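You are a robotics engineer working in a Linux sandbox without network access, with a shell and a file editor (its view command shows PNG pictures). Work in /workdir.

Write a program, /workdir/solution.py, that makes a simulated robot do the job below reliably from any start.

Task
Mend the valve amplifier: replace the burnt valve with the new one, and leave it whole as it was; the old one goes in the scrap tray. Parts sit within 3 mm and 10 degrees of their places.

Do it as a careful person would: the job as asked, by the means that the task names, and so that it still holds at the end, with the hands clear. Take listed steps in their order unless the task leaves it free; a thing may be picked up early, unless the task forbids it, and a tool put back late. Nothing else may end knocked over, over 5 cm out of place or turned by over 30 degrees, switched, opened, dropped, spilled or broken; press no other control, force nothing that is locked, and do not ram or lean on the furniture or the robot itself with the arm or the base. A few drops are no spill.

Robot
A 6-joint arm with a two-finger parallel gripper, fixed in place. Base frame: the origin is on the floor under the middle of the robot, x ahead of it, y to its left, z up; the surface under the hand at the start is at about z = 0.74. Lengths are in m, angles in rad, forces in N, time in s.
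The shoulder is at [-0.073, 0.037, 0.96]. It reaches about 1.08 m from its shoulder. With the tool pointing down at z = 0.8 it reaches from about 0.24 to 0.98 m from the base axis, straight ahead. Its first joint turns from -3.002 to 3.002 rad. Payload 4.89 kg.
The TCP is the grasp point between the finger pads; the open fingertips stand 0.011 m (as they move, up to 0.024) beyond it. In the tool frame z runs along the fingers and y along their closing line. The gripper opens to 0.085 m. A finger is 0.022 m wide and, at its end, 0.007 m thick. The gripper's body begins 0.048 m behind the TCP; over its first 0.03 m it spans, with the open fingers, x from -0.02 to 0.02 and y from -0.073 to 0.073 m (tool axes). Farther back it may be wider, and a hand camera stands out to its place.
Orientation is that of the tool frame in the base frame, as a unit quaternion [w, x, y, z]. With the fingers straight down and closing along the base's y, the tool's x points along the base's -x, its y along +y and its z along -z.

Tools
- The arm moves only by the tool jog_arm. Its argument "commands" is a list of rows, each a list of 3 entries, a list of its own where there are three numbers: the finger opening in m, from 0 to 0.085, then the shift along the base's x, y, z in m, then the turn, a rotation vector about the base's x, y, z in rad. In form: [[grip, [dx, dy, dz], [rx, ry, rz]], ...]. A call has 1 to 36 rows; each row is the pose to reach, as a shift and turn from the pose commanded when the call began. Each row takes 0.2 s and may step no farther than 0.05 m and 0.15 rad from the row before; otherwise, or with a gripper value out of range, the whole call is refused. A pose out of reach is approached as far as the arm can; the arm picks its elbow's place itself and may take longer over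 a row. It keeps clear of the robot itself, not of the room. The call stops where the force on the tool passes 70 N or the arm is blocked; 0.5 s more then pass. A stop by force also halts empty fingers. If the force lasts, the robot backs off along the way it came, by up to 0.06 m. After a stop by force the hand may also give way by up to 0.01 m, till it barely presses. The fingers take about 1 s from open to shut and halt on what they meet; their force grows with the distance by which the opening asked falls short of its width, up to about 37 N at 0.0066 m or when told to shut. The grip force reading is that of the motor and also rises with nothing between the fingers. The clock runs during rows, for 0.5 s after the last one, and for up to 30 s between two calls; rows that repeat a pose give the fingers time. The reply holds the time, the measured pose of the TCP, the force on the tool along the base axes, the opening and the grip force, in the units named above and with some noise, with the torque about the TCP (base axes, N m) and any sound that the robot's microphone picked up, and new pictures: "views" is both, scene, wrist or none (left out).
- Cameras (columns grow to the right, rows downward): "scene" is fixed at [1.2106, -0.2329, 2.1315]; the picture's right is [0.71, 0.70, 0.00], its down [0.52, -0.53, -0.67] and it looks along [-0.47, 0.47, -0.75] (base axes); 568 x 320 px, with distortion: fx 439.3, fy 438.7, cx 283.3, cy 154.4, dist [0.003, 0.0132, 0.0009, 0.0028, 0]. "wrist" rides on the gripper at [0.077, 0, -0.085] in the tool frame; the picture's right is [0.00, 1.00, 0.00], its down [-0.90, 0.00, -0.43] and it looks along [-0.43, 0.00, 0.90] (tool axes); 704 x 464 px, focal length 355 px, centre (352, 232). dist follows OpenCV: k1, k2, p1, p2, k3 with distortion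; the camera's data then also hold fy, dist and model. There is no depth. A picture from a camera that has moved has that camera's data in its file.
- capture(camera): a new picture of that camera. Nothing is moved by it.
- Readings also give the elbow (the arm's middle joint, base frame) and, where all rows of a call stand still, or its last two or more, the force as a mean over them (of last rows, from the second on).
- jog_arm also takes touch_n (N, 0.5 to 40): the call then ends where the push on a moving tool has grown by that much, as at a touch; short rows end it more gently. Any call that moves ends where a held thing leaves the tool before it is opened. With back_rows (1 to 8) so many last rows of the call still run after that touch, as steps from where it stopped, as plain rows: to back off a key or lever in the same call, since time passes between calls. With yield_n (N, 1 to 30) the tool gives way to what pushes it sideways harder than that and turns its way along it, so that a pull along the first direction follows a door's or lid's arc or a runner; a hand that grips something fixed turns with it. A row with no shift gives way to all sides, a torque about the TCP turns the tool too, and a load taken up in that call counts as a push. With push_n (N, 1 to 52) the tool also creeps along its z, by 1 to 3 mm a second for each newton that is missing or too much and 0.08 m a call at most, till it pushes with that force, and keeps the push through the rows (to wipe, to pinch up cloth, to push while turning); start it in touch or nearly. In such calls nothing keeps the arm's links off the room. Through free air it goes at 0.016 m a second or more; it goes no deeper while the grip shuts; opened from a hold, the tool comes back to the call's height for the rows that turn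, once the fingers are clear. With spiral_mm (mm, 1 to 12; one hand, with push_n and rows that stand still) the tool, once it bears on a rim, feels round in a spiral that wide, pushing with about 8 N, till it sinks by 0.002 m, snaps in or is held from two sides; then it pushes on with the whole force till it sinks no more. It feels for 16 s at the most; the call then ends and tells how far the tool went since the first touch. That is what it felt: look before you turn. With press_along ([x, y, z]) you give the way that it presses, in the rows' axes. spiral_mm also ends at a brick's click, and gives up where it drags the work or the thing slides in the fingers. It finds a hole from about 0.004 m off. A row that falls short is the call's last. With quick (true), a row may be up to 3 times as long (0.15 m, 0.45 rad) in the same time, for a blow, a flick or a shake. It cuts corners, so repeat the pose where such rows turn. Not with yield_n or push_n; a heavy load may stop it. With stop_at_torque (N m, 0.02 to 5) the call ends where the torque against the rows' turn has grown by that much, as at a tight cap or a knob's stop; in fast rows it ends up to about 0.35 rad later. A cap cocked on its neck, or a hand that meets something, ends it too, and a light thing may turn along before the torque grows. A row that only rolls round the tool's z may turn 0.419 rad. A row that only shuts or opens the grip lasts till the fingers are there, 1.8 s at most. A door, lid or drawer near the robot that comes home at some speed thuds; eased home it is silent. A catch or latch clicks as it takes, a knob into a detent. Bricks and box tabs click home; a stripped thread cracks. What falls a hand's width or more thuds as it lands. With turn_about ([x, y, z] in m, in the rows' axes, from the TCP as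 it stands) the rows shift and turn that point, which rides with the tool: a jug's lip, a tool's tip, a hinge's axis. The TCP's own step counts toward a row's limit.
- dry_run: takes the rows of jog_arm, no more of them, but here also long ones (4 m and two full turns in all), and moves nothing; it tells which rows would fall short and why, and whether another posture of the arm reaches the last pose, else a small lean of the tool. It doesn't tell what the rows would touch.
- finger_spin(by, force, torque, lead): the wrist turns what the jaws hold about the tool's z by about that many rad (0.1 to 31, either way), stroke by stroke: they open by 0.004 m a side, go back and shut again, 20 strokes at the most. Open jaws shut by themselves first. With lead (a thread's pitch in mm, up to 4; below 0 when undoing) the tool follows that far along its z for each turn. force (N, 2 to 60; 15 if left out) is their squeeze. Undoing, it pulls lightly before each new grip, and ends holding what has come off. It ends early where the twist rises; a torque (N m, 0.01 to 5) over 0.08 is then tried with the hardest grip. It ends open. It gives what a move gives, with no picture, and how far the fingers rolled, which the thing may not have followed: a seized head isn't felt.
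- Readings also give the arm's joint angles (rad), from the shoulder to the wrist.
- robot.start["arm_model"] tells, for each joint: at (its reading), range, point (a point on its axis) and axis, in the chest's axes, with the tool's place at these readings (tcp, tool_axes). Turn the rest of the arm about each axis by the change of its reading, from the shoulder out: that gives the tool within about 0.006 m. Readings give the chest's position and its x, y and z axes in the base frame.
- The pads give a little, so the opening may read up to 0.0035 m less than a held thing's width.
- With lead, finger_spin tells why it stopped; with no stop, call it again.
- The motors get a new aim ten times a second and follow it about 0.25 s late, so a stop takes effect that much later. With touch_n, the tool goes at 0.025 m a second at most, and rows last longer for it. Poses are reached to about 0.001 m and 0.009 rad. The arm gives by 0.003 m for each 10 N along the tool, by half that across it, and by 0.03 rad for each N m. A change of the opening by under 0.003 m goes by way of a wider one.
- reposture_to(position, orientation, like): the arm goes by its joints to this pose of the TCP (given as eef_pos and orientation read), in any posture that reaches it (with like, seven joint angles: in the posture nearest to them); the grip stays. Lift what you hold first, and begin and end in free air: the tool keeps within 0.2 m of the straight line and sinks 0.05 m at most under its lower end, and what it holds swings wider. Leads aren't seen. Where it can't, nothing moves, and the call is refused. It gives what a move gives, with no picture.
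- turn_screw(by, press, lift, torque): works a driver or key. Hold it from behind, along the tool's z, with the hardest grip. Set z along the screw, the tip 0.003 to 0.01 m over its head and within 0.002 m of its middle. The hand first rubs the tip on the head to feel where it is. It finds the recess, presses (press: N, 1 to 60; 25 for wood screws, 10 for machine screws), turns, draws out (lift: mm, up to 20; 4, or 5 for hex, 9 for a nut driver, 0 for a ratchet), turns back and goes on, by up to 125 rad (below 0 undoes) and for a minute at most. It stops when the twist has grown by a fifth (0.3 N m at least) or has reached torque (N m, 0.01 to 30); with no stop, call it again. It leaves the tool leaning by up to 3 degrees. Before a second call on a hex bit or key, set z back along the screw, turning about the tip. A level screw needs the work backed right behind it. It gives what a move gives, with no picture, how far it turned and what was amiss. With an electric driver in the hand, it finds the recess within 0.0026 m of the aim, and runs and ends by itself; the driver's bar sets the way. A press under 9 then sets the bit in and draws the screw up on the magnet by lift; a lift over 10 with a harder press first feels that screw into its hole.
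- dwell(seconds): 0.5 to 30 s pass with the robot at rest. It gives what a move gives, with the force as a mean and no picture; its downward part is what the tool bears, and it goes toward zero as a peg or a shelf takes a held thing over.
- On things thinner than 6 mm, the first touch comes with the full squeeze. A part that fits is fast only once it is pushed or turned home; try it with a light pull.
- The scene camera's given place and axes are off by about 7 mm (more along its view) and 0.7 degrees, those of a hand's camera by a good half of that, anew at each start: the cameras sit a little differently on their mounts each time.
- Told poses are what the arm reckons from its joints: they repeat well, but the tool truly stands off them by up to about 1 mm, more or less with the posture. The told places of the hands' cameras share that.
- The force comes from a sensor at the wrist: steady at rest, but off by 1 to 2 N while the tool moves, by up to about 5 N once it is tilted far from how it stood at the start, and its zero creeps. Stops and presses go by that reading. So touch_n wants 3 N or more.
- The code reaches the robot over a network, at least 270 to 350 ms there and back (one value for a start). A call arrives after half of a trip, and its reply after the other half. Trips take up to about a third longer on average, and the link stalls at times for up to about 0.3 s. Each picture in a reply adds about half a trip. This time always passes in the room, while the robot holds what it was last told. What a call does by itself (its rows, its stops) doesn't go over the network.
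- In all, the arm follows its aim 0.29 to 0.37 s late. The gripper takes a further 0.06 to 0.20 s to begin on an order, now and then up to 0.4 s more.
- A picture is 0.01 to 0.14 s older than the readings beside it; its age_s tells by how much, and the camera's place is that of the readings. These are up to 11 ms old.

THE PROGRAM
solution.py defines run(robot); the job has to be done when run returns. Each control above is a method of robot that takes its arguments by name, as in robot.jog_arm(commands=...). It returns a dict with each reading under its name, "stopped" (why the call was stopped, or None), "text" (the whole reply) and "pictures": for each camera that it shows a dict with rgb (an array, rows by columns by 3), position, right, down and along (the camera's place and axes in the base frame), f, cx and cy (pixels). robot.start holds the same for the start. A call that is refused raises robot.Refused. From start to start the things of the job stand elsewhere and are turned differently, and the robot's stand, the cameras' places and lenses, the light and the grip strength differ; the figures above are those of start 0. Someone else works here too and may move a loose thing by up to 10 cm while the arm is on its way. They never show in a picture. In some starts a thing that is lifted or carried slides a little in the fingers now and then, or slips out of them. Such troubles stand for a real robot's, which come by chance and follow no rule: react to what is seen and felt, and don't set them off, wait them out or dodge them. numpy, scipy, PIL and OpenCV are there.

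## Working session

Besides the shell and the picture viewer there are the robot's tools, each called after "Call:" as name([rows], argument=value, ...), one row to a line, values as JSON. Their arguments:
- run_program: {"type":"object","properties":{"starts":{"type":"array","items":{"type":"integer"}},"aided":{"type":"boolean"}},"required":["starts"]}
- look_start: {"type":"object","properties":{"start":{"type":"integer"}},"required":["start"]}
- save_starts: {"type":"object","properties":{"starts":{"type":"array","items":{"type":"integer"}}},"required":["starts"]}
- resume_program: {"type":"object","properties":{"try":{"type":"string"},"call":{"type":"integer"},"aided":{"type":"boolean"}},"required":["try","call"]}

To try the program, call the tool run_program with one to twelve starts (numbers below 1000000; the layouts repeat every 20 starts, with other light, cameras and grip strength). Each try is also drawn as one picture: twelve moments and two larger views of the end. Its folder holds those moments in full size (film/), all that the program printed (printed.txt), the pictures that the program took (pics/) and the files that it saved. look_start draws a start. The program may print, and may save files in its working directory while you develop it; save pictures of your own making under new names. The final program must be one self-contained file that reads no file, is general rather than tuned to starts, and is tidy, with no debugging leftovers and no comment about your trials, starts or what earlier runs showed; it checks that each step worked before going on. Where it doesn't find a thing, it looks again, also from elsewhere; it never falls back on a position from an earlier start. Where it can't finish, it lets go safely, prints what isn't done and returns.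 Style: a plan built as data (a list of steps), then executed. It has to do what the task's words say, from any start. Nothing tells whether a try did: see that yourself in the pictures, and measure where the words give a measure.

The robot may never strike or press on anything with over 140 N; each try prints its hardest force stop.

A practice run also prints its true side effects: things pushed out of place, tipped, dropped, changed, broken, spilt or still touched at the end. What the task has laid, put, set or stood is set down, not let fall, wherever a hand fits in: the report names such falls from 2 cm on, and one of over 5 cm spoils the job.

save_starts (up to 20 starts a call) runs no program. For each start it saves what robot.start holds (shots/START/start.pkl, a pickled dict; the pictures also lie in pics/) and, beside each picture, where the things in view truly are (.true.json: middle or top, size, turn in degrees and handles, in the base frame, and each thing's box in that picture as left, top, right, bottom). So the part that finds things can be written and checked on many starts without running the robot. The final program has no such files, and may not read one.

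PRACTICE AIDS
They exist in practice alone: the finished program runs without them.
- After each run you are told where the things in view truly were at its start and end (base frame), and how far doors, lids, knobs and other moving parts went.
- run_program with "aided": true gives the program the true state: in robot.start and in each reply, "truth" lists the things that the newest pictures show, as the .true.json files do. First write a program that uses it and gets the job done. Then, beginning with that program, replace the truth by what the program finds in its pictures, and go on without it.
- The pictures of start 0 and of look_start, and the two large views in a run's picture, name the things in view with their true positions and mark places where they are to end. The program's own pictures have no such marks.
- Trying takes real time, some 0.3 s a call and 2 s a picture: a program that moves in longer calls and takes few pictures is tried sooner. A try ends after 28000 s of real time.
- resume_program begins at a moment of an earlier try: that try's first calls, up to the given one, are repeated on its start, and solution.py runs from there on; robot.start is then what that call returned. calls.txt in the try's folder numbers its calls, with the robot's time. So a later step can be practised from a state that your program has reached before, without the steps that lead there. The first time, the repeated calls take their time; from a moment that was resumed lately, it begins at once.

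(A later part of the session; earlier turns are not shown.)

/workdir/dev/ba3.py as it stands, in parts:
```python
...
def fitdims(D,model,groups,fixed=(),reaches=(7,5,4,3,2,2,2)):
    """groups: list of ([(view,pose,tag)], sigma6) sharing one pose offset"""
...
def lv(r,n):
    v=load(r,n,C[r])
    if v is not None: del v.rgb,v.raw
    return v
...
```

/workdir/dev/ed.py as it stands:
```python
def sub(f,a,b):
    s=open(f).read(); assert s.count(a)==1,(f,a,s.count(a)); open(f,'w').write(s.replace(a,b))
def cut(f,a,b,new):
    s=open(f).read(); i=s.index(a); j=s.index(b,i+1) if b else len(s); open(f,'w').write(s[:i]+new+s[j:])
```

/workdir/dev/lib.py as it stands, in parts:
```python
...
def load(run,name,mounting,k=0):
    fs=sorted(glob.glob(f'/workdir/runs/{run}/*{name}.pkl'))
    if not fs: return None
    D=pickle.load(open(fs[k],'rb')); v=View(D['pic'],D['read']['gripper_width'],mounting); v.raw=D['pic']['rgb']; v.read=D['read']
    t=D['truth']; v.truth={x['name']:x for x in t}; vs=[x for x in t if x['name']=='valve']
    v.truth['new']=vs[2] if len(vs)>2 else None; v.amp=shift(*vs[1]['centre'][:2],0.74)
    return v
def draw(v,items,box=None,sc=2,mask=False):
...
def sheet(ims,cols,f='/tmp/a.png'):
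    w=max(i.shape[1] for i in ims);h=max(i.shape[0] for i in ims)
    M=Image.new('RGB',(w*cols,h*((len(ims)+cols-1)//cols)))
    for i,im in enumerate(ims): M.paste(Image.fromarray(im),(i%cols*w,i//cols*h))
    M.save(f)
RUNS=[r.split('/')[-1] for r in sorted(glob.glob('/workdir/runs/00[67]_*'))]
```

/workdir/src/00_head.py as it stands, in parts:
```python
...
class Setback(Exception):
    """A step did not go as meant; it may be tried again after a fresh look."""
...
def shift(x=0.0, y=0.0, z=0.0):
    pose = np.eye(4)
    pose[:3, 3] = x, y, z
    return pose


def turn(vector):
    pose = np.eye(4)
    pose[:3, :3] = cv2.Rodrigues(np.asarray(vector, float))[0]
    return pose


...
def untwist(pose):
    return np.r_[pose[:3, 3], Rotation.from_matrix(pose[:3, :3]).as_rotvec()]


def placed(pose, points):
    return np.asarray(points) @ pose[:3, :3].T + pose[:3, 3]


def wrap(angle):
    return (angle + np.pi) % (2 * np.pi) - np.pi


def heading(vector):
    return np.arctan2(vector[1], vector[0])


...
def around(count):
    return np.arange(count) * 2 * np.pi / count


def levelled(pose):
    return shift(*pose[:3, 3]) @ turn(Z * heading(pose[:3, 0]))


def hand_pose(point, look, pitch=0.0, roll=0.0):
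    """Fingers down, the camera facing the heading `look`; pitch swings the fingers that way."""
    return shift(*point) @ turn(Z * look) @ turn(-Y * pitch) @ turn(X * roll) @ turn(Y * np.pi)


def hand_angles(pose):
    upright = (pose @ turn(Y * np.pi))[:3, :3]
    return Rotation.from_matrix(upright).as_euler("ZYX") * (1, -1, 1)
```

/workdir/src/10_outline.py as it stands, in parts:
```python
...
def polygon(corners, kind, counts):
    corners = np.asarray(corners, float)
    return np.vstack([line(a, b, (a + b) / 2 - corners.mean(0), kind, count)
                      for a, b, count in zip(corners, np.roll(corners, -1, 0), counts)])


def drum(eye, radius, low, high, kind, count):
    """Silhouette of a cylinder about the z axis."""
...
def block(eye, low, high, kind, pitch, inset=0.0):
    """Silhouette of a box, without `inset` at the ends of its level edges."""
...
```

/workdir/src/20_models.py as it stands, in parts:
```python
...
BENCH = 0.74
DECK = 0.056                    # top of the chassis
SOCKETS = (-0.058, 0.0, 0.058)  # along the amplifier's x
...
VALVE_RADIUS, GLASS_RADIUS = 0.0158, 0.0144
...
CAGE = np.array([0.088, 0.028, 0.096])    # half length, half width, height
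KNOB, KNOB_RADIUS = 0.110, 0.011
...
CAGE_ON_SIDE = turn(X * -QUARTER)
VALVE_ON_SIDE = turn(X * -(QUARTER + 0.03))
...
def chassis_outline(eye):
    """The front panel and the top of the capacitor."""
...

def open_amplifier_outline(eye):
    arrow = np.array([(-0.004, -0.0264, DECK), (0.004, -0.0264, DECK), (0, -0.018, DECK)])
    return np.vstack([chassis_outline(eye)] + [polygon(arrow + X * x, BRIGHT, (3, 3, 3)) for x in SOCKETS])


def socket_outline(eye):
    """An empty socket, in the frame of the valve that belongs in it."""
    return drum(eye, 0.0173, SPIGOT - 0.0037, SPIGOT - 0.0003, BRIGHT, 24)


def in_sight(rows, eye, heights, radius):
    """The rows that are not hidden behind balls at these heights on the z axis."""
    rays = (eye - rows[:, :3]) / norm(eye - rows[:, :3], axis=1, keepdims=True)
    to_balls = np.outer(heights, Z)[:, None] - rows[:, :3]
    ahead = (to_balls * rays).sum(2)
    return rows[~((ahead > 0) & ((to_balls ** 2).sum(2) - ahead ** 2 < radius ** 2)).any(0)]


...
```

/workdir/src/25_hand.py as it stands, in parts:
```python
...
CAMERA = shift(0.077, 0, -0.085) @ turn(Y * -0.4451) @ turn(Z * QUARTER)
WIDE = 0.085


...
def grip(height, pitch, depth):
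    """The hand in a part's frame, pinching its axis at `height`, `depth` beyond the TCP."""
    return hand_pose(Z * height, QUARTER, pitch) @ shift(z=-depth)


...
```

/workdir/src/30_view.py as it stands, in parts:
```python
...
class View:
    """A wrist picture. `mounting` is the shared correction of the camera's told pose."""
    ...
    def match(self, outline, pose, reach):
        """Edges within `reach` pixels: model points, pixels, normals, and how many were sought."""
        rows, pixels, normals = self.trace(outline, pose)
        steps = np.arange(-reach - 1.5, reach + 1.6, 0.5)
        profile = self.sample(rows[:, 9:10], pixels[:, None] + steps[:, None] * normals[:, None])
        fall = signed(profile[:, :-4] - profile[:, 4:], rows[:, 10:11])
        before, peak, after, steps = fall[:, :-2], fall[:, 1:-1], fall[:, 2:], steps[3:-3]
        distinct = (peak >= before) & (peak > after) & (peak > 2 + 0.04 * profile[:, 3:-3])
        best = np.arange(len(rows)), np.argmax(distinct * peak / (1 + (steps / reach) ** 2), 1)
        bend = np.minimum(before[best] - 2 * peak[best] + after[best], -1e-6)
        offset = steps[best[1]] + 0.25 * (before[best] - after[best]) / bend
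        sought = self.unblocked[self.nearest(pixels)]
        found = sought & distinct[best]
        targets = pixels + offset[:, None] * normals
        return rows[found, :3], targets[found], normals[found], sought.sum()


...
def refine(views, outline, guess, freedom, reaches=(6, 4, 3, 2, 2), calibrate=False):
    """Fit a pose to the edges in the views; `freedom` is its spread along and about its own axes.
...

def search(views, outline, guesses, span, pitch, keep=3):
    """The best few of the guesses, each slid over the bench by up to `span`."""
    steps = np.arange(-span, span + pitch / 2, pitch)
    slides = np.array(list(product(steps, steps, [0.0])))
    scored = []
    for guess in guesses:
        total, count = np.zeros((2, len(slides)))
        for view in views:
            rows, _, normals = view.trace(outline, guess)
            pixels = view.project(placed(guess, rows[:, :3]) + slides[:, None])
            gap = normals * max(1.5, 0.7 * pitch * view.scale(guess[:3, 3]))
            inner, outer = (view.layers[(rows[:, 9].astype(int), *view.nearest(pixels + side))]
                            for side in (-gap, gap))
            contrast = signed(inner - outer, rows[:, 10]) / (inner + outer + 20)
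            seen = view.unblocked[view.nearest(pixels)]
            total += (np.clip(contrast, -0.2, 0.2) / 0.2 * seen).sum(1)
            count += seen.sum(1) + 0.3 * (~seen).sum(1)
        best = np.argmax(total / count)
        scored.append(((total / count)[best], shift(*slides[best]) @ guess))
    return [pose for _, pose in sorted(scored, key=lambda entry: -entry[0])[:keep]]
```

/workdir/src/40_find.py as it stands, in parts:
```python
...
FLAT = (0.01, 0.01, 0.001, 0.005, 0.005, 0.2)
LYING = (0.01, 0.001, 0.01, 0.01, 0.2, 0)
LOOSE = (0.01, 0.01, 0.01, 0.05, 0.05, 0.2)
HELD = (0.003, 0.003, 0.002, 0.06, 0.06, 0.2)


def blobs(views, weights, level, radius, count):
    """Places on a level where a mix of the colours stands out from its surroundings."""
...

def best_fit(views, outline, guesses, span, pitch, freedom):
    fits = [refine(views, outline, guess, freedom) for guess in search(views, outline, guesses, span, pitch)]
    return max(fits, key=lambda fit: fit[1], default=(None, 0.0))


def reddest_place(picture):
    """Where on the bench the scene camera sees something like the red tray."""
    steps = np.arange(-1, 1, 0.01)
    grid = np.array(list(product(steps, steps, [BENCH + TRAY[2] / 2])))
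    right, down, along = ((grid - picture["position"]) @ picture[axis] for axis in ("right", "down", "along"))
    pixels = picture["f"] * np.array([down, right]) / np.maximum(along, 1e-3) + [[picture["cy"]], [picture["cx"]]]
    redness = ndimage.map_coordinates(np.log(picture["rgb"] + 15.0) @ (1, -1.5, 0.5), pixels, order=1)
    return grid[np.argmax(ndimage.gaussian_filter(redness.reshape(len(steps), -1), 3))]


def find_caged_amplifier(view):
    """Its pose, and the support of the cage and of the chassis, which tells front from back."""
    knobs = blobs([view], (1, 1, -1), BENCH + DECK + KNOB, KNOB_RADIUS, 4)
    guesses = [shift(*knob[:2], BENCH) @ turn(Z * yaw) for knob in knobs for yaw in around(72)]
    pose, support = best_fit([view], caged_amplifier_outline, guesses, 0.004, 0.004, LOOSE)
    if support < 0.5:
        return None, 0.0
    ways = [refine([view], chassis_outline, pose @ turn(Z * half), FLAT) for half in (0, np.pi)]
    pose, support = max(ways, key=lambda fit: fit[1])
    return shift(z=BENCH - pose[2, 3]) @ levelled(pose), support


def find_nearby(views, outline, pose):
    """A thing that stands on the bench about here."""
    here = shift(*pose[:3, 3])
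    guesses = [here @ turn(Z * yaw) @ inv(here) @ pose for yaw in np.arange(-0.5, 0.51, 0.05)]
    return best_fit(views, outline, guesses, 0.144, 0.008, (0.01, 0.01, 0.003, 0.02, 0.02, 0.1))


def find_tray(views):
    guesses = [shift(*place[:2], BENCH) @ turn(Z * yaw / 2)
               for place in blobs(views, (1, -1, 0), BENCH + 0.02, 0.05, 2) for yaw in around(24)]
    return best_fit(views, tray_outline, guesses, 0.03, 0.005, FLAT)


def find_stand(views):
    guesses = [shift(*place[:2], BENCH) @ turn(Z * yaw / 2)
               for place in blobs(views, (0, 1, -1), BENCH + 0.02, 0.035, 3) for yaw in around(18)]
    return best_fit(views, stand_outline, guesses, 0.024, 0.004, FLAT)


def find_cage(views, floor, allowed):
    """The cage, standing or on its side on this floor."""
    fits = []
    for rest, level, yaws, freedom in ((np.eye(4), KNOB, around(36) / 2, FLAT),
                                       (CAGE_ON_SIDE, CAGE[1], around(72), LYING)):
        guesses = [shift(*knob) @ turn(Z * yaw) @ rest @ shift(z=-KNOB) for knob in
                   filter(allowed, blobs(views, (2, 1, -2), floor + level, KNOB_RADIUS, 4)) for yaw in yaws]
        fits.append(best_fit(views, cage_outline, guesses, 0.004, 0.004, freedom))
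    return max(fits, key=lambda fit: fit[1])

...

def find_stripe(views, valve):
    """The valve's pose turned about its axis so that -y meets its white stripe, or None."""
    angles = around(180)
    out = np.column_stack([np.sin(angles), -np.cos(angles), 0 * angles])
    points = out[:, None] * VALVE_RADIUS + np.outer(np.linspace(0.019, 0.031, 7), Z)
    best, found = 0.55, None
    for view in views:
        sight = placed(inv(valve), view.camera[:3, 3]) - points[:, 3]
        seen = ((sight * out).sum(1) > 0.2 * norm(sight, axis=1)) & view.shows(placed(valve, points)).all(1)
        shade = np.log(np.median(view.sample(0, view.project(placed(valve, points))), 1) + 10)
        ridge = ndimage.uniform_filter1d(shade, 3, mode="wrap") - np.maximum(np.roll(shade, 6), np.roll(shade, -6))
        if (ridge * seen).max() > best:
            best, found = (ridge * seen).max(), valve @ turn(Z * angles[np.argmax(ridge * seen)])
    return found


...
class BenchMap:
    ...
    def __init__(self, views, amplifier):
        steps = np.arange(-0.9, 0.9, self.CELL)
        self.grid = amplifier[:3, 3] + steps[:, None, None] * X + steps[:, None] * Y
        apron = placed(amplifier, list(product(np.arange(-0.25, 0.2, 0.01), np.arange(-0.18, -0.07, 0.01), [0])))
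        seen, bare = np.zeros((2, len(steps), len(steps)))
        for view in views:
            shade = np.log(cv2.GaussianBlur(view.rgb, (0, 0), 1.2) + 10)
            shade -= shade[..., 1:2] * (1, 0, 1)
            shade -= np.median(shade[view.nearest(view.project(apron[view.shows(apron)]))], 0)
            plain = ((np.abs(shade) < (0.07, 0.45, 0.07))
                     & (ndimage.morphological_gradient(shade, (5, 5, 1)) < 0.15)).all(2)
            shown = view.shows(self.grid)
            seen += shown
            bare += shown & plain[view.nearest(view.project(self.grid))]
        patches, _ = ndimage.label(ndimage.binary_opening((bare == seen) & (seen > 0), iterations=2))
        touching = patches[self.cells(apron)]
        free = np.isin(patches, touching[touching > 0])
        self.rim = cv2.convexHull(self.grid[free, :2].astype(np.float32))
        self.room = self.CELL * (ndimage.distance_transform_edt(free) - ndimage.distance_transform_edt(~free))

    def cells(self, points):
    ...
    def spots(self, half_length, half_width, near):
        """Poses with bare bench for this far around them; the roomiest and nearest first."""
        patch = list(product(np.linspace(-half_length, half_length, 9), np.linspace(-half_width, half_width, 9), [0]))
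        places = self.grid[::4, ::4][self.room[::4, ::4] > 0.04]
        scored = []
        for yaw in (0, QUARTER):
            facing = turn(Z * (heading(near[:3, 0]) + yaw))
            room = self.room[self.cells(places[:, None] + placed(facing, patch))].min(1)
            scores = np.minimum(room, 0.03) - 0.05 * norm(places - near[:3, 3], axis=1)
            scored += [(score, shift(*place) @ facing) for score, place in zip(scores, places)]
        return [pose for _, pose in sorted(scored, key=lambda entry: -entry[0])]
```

View /tmp/a.png

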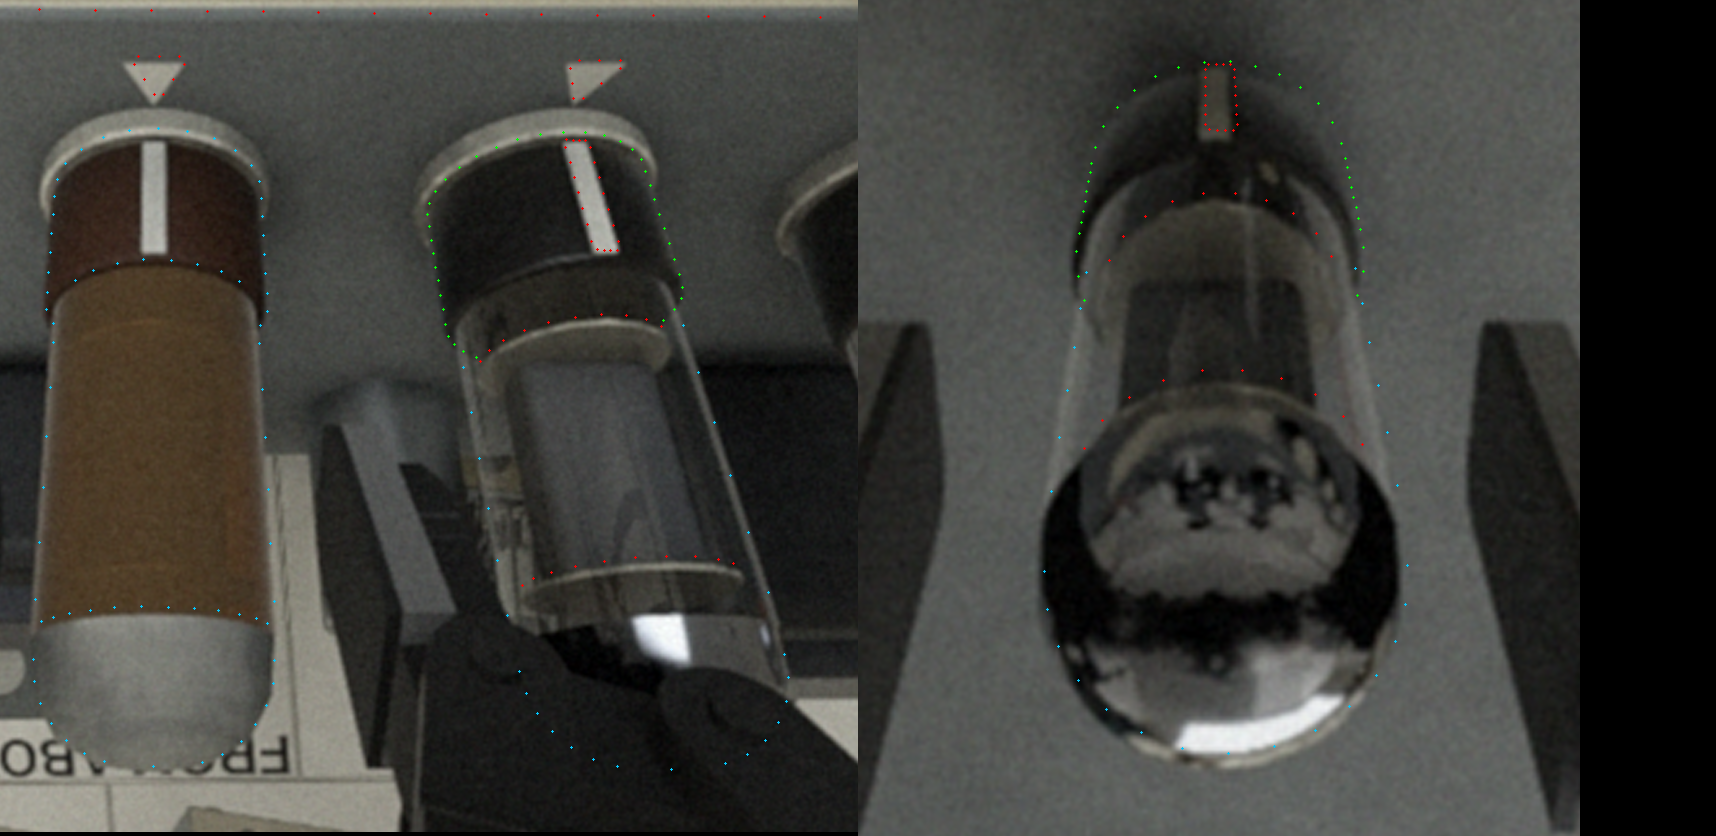

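```bash
cd /workdir && python3 - <<'E'
exec(open('dev/ed.py').read())
f='src/30_view.py'
sub(f,'''def search(views, outline, guesses, span, pitch, keep=3):
    """The best few of the guesses, each slid over the bench by up to `span`."""''','''def search(views, outline, guesses, span, pitch, freedom, keep=3):
    """Slide the guesses over the bench by up to `span` and refine the best few."""''')
sub(f,'''        scored.append(((total / count)[best], shift(*slides[best]) @ guess))
    return [pose for _, pose in sorted(scored, key=lambda entry: -entry[0])[:keep]]
''','''        scored.append((shift(*slides[best]) @ guess, (total / count)[best]))
    return ranked([refine(views, outline, pose, freedom) for pose, _ in ranked(scored)[:keep]])


def ranked(fits):
    """Pairs of a pose and its score, the best first."""
    return sorted(fits, key=lambda fit: -fit[1])
''')
f='src/40_find.py'
cut(f,'def best_fit','def reddest','''def best(fits, least):
    """The best of the ranked poses, or None if it has less support than `least`."""
    return fits[0][0] if fits and fits[0][1] >= least else None


''')
cut(f,'def find_caged_amplifier','def find_stripe','''def find_caged_amplifier(view):
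    """Found by the cage's knob; the chassis tells the front from the back."""
    knobs = blobs([view], (1, 1, -1), BENCH + DECK + KNOB, KNOB_RADIUS, 4)
    guesses = [shift(*knob[:2], BENCH) @ turn(Z * yaw) for knob in knobs for yaw in around(72)]
    fits = search([view], caged_amplifier_outline, guesses, 0.004, 0.004, LOOSE)
    pose = best(ranked([refine([view], chassis_outline, pose @ turn(Z * half), FLAT)
                        for pose, support in fits if support > 0.5 for half in (0, np.pi)]), 0.55)
    return None if pose is None else shift(z=BENCH - pose[2, 3]) @ levelled(pose)


def find_nearby(views, outline, pose, least):
    """A thing that stands on the bench roughly at this pose."""
    here = shift(*pose[:3, 3])
    guesses = [here @ turn(Z * yaw) @ inv(here) @ pose for yaw in np.arange(-0.5, 0.51, 0.05)]
    return best(search(views, outline, guesses, 0.144, 0.008, FLAT), least)


def find_tray(views):
    guesses = [shift(*place[:2], BENCH) @ turn(Z * yaw / 2)
               for place in blobs(views, (1, -1, 0), BENCH + 0.02, 0.05, 2) for yaw in around(24)]
    return best(search(views, tray_outline, guesses, 0.03, 0.005, FLAT), 0.45)


def find_stand(views):
    guesses = [shift(*place[:2], BENCH) @ turn(Z * yaw / 2)
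               for place in blobs(views, (0, 1, -1), BENCH + 0.02, 0.035, 3) for yaw in around(18)]
    return best(search(views, stand_outline, guesses, 0.024, 0.004, FLAT), 0.45)


def find_cages(views, floor, allowed):
    """Likely poses of the cage, standing or on its side on this floor."""
    fits = []
    for rest, level, yaws, freedom in ((np.eye(4), KNOB, around(36) / 2, FLAT),
                                       (CAGE_ON_SIDE, CAGE[1], around(72), LYING)):
        guesses = [shift(*knob) @ turn(Z * yaw) @ rest @ shift(z=-KNOB) for knob in
                   filter(allowed, blobs(views, (2, 1, -2), floor + level, KNOB_RADIUS, 8)) for yaw in yaws]
        fits += search(views, cage_outline, guesses, 0.004, 0.004, freedom)
    return fits


def find_valves(outline, mark, weights, views, floor, allowed):
    """Likely poses of a valve, standing or lying; at the height `mark` its colour stands out."""
    fits = []
    for rest, level, yaws, span, freedom in ((np.eye(4), mark, [0], 0.018, FLAT),
                                             (VALVE_ON_SIDE, VALVE_RADIUS, around(30), 0.008, LYING)):
        guesses = [shift(*place) @ turn(Z * yaw) @ rest @ shift(z=-mark) for place in
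                   filter(allowed, blobs(views, weights, floor + level, VALVE_RADIUS, 30)) for yaw in yaws]
        fits += search(views, outline, guesses, span, 0.002, freedom, keep=8)
    return fits


''')
sub(f,'best, found = 0.55, None','clearest, found = 0.35, None')
sub(f,'''        if (ridge * seen).max() > best:
            best, found =''','''        if (ridge * seen).max() > clearest:
            clearest, found =''')
sub(f,'''            scored += [(score, shift(*place) @ facing) for score, place in zip(scores, places)]
        return [pose for _, pose in sorted(scored, key=lambda entry: -entry[0])]''','''            scored += [(shift(*place) @ facing, score) for place, score in zip(places, scores)]
        return [pose for pose, _ in ranked(scored)]''')
sub(f,'''        self.rim = cv2''','''        self.middle = self.grid[free].mean(0)
        self.rim = cv2''')
sub(f,'''        free = np.isin(patches, touching[touching > 0])
''','''        free = np.isin(patches, touching[touching > 0])
        if not free.any():
            raise Setback("no bare bench is in sight")
''')
sub(f,'''HELD = (0.003, 0.003, 0.002, 0.06, 0.06, 0.2)
''','''HELD = (0.003, 0.003, 0.002, 0.06, 0.06, 0.2)
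STEADY = (0.003, 0.003, 0, 0, 0, 0.002)
''')
s=open('src/30_view.py').read().replace('best = np.arange','peaks = np.arange').replace('[best]','[peaks]').replace('best[1]','peaks[1]').replace('best = np.argmax(total','slide = np.argmax(total').replace('slides[peaks]','slides[slide]').replace('count)[peaks]','count)[slide]')
open('src/30_view.py','w').write(s)
f='src/20_models.py'
cut(f,'def open_amplifier_outline','def in_sight','''def open_amplifier_outline(eye):
    """The chassis with its arrows and the near rims of its sockets."""
    arrow = np.array([(-0.004, -0.0264, DECK), (0.004, -0.0264, DECK), (0, -0.018, DECK)])
    parts = [chassis_outline(eye)]
    for x in SOCKETS:
        parts += [polygon(arrow + X * x, BRIGHT, (4, 4, 4)),
                  arc((x, 0, DECK + 0.0003), 0.0173, heading(eye - X * x), 1.3, BRIGHT, 14)]
    return np.vstack(parts)


''')
E
cat > src/50_arm.py <<'E'
# --------------------------------------------------------------------- arm

BRISK, GENTLE, SLOW, CREEP = 0.04, 0.02, 0.004, 0.001   # longest shift in a row


class Arm:
    """The robot's controls in terms of hand poses."""

    def __init__(self, robot):
        self.robot = robot
        self.reply = robot.start
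        self.shoulder = np.add(robot.start["chest position"], robot.start["arm_model"]["point"][0])
        self.opening = WIDE
        self.mounting = np.eye(4)
        self.heard = ""

    @property
    def pose(self):
        w, *xyz = self.reply["orientation"]
        return shift(*self.reply["eef_pos"]) @ turn(Rotation.from_quat([*xyz, w]).as_rotvec())

    @property
    def width(self):
        return self.reply["gripper_width"]

    @property
    def holding(self):
        return self.opening == 0 and self.width > 0.017 and self.reply["grasp_force"] > 5

    def azimuth(self, hand):
        """The angle of the first joint."""
        wrist = placed(hand, Z * -WRIST) - self.shoulder
        return heading(wrist) - np.arcsin(min(1.0, 0.134 / norm(wrist[:2])))

    def wrist_balls(self, hand):
        """Balls that fill the wrist and the forearm's end; None if the pose is out of reach."""
        across = turn(Z * self.azimuth(hand))[:3, 1]
        link = np.cross(across, hand[:3, 2])
        last = placed(hand, Z * -WRIST)
        middle = last + 0.1 * link / norm(link)
        first = middle - 0.127 * across
        back = self.shoulder - first
        if (norm(link) < 0.3 or link @ hand[:3, 0] < np.cos(2.97) * norm(link)
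                or norm(back) > 0.812 or norm(back[:2]) < 0.18):
            return None
        centres = np.vstack([np.linspace(last, middle, 3), np.linspace(middle, first, 4),
                             np.linspace(first, first + 0.3 * back, 4)])
        return np.column_stack([centres, np.full(len(centres), 0.06)])

    def between(self, start, goal, step):
        """Poses along a straight move that keeps the last joint in its range."""
        ends = []
        for pose in (start, goal):
            (look, pitch, roll), azimuth = hand_angles(pose), self.azimuth(pose)
            ends.append(np.r_[pose[:3, 3], azimuth + wrap(look - azimuth), pitch, roll])
        way = ends[1] - ends[0]
        count = max(norm(way[:3]) / step, np.abs(way[3:]).sum() / 0.12)
        if step > SLOW:
            shares = np.sin(np.linspace(0, QUARTER, int(count * QUARTER) + 2)[1:]) ** 2
        else:
            shares = np.linspace(0, 1, int(count) + 2)[1:]
        return [hand_pose(state[:3], *state[3:]) for state in ends[0] + shares[:, None] * way]

    def follow(self, poses, **options):
        """Go through the poses; tells whether a touch ended the move."""
        loaded = self.holding
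        for first in range(0, len(poses), 24):
            start = self.pose
            rows = [[self.opening, (pose - start)[:3, 3].tolist(), untwist(pose @ inv(start))[3:].tolist()]
                    for pose in poses[first:first + 24]]
            self.reply = self.robot.jog_arm(commands=rows, **options)
            self.heard += str(self.reply.get("heard", ""))
            stopped = self.reply["stopped"]
            if loaded and not self.holding:
                raise Setback("it slipped out of the fingers")
            if stopped and "touch_n" not in options:
                raise Setback(stopped)
            if stopped:
                return True
        return False

    def glide(self, goal, step):
        self.follow(self.between(self.pose, goal, step))

    def touch(self, goal, step, force):
        return self.follow(self.between(self.pose, goal, step), touch_n=force)

    def rise(self, height, step=SLOW):
        self.glide(shift(z=height) @ self.pose, step)

    def set_fingers(self, opening):
        self.opening = opening
        self.follow([self.pose])

    def upward_force(self):
        self.follow([self.pose] * 3)
        return self.reply["mean force"][2]

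    def look(self):
        return View(self.robot.capture(camera="wrist")["pictures"]["wrist"], self.width, self.mounting)


E
python3 - <<'E'
exec(open('/workdir/dev/ed.py').read())
sub('/workdir/src/25_hand.py','WIDE = 0.085\n','WRIST = 0.242                   # from the TCP back to the last joint but one\nWIDE, READY = 0.085, 0.042      # finger openings for looking and for going round a part\n')
E
cat > /tmp/t7.py <<'E'
exec(open('dev/lib.py').read())
C=pickle.load(open('dev/cal.pkl','rb'))
ims=[]
U=lambda p:(untwist(p)*[1000,1000,1000,57,57,57]).round().astype(int)
for r in RUNS:
    m=C[r]; out=[]
    for n in ('k3','r3','r4','m5','m6'):
        v=load(r,n,m)
        if v is None or v.read['gripper_width']<.01 or r[-2:] in('16','17'): continue
        a,sa=refine([v],open_amplifier_outline,v.amp,STEADY,(5,3,2,2))
        out+=['|',n,round(sa,2),U(inv(v.amp)@a)[:2]]
        if n[0]!='m':
            T=v.truth['valve cage']; p=shift(*T['centre'])@turn(Z*np.radians(T['yaw']))@shift(z=-.058)
            g=v.hand@inv(grip(KNOB,0,0.013))
            q,s=refine([v],cage_outline,g,HELD,(24,16,10,6,4,3,2))
            out+=[round(s,2),U(inv(p)@q)]
            if r in('006_start3',): ims+=[draw(v,[(cage_outline,q),(open_amplifier_outline,a)],None,1.2)]
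    print(r[4:],*out)
sheet(ims[1:],2)
E
python3 /tmp/t7.py
```

```text
start0 | k3 0.87 [ 1 -1] 0.68 [ 1  2 -2  1  0  0] | r3 0.89 [ 0 -1] 0.76 [ 0  2 -3  0  0  0] | r4 0.95 [ 0 -1] 0.69 [ 0  2 -3  0  0  0] | m5 0.95 [ 0 -1] | m6 0.94 [ 0 -1]
start2 | k3 0.89 [0 0] 0.68 [ 0  3 -3  0  0  0] | m5 0.94 [0 0] | m6 0.91 [0 0]
start3 | k3 0.87 [ 0 -1] 0.6 [ 0  1 -1  1  0 -1] | r3 0.83 [ 0 -1] 0.65 [ 0  0 -1  0  0  1] | r4 0.86 [ 0 -1] 0.69 [ 0  1 -3  0  0  0] | m5 0.97 [ 0 -1] | m6 0.89 [ 0 -1]
start4 | k3 0.88 [ 0 -1] 0.65 [ 0  2 -2  1  0  0] | r3 0.88 [ 0 -1] 0.65 [ 0  2 -2  1  0  0] | r4 0.86 [ 0 -1] 0.73 [ 1  2 -1  1  0  0]
start1 | k3 0.89 [ 1 -2] 0.79 [ 1  1 -1  0  0  0] | r3 0.88 [ 1 -2] 0.69 [ 1  2 -1  1  0  0] | r4 0.83 [ 1 -2] 0.66 [ 1  2 -1  1  0  0]
start10 | k3 0.88 [-1  0] 0.71 [-1  3  0  1  0  0] | r3 0.85 [-1  0] 0.68 [ 0  2  0  1  0 -1] | r4 0.85 [-1  0] 0.61 [-1  3  0  1  0  0] | m5 0.97 [-1  0] | m6 0.85 [-1  0]
start11 | k3 0.88 [ 1 -1] 0.65 [ 1  1 -2  0  0 -1] | r3 0.87 [ 1 -1] 0.68 [ 1  1 -1  1  0 -1] | r4 0.81 [ 1 -1] 0.66 [ 2  2 -2  1  0  0] | m5 0.97 [ 1 -1] | m6 0.95 [ 1 -1]
start13 | k3 0.89 [ 0 -2] 0.69 [0 1 0 1 0 0] | m5 0.95 [ 0 -2] | m6 0.9 [ 0 -1]
start15 | k3 0.88 [ 1 -1] 0.73 [ 2  2 -1  0 -1 -1] | r3 0.88 [ 2 -1] 0.66 [ 1  0 -1 -1  0  0] | r4 0.87 [ 2 -1] 0.68 [ 1  0 -1 -1  0  1]
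start16
start17
start19 | k3 0.87 [0 0] 0.69 [ 0  3 -2  0  0  0] | m5 0.97 [0 0] | m6 0.95 [0 0]
start5 | k3 0.86 [-1 -1] 0.69 [ 0  2 -3  1  0  0] | r3 0.88 [-1 -1] 0.65 [ 0  3 -3  1  0  0] | r4 0.87 [-1 -1] 0.68 [-1  2 -2  1  0  0] | m5 0.96 [-1 -1] | m6 0.95 [-1 -1]
start6 | k3 0.84 [ 0 -1] 0.59 [-1  1 -1  1  0  0] | r3 0.87 [ 0 -1] 0.64 [ 0  2  0  1  0 -1] | r4 0.87 [ 0 -1] 0.64 [0 2 0 1 0 0] | m5 0.96 [ 0 -1] | m6 0.94 [ 0 -1]
start8 | k3 0.88 [0 2] 0.66 [ 0  4 -2  0  0  0] | m5 0.96 [0 2] | m6 0.93 [0 2]
start9 | k3 0.89 [ 3 -1] 0.67 [ 3  2 -1  1  0  0] | r3 0.88 [ 3 -1] 0.62 [ 3  0 -1  0  0  0] | r4 0.86 [ 3 -1] 0.56 [ 3  3 -2  1  0  0]
```

View /tmp/a.png

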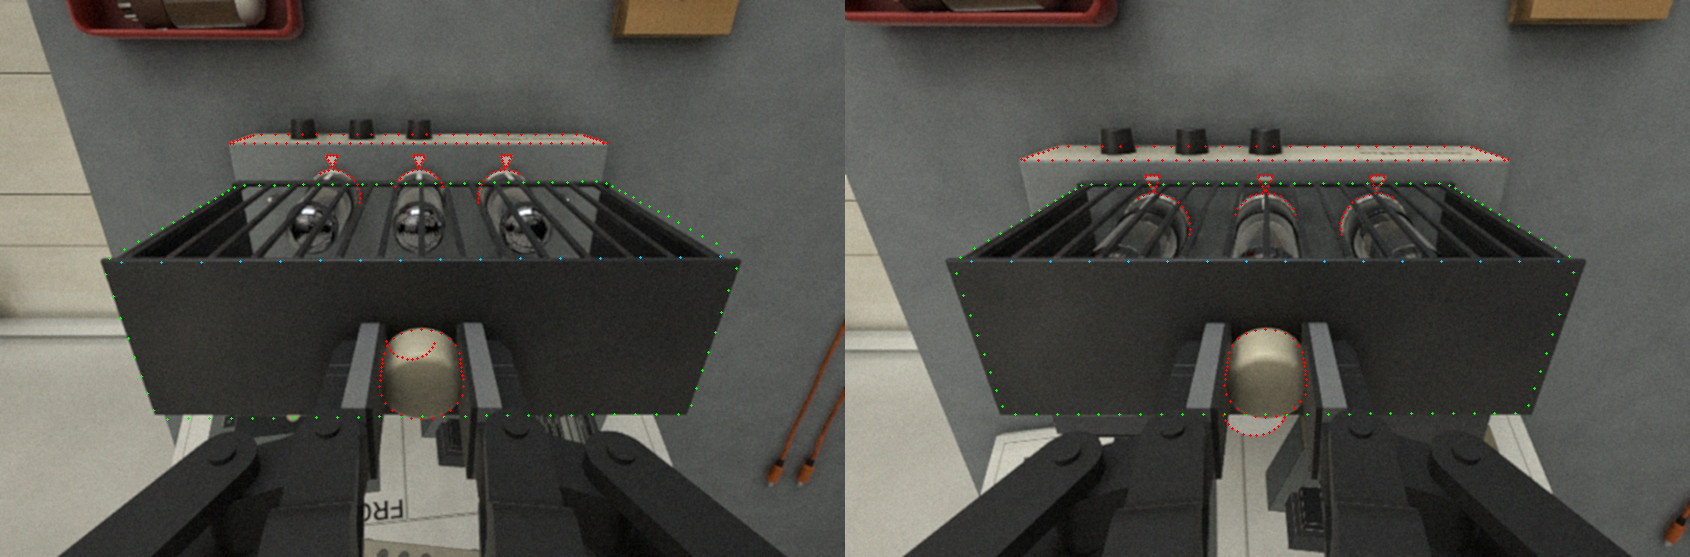

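```bash
cd /workdir && cat > /tmp/t8.py <<'E'
__name__='x'
exec(open('dev/ba3.py').read())
D=dict(a=.0878,b=.0277,zt=.096,a2=.0865,b2=.0265,z0=0.,kr=.011,k0=.1045,k1=.1155)
def model(d,tag):
    a,b,zt,a2,b2,z0,kr,k0,k1=d
    def o(eye):
        body=block(eye,(-a2,-b2,z0),(a2,b2,.085),DARK,.007); body=body[body[:,2]<.0849]
        if tag=='on': body=body[body[:,5]==1]
        return np.vstack([body,polygon(np.array([a,b,zt])*[(-1,-1,1),(1,-1,1),(1,1,1),(-1,1,1)],DARK,(24,10,24,10)),drum(eye,kr,k0,k1,BRIGHT,14)])
    return open_amplifier_outline if tag=='amp' else o
G=[]
for r in RUNS:
    if r[-2:] in('16','17'): continue
    a=lv(r,'k1').amp; c=a@shift(z=DECK)
    G.append(([(lv(r,n),c,'on') for n in('c0','c1')]+[(lv(r,n),c,'c') for n in('k0','k1','c2')]+[(lv(r,n),a,'amp') for n in('k3','b0','b1')],[.001,.001,.001,.002,.002,.004]))
    T=lv(r,'k5').truth['valve cage']; p=shift(*T['centre'][:2],.74)@turn(Z*np.radians(T['yaw']))
    G.append(([(lv(r,n),p,'c') for n in('k5','k6','r0','r1')],[.001,.001,.0005,.002,.002,.01]))
fitdims(D,model,G,reaches=(4,3,3,2,2,2))
E
python3 /tmp/t8.py
```

```text
22464 0.32 {'a': 0.0875, 'b': 0.0274, 'zt': 0.0962, 'a2': 0.0851, 'b2': 0.0273, 'z0': 0.0064, 'kr': 0.011, 'k0': 0.104, 'k1': 0.1149}
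mean [ 0.3748 -0.2416  0.177  -0.354   0.2228  0.3118] std [0.9107 0.8177 0.3441 0.2075 0.3703 2.0996]
```

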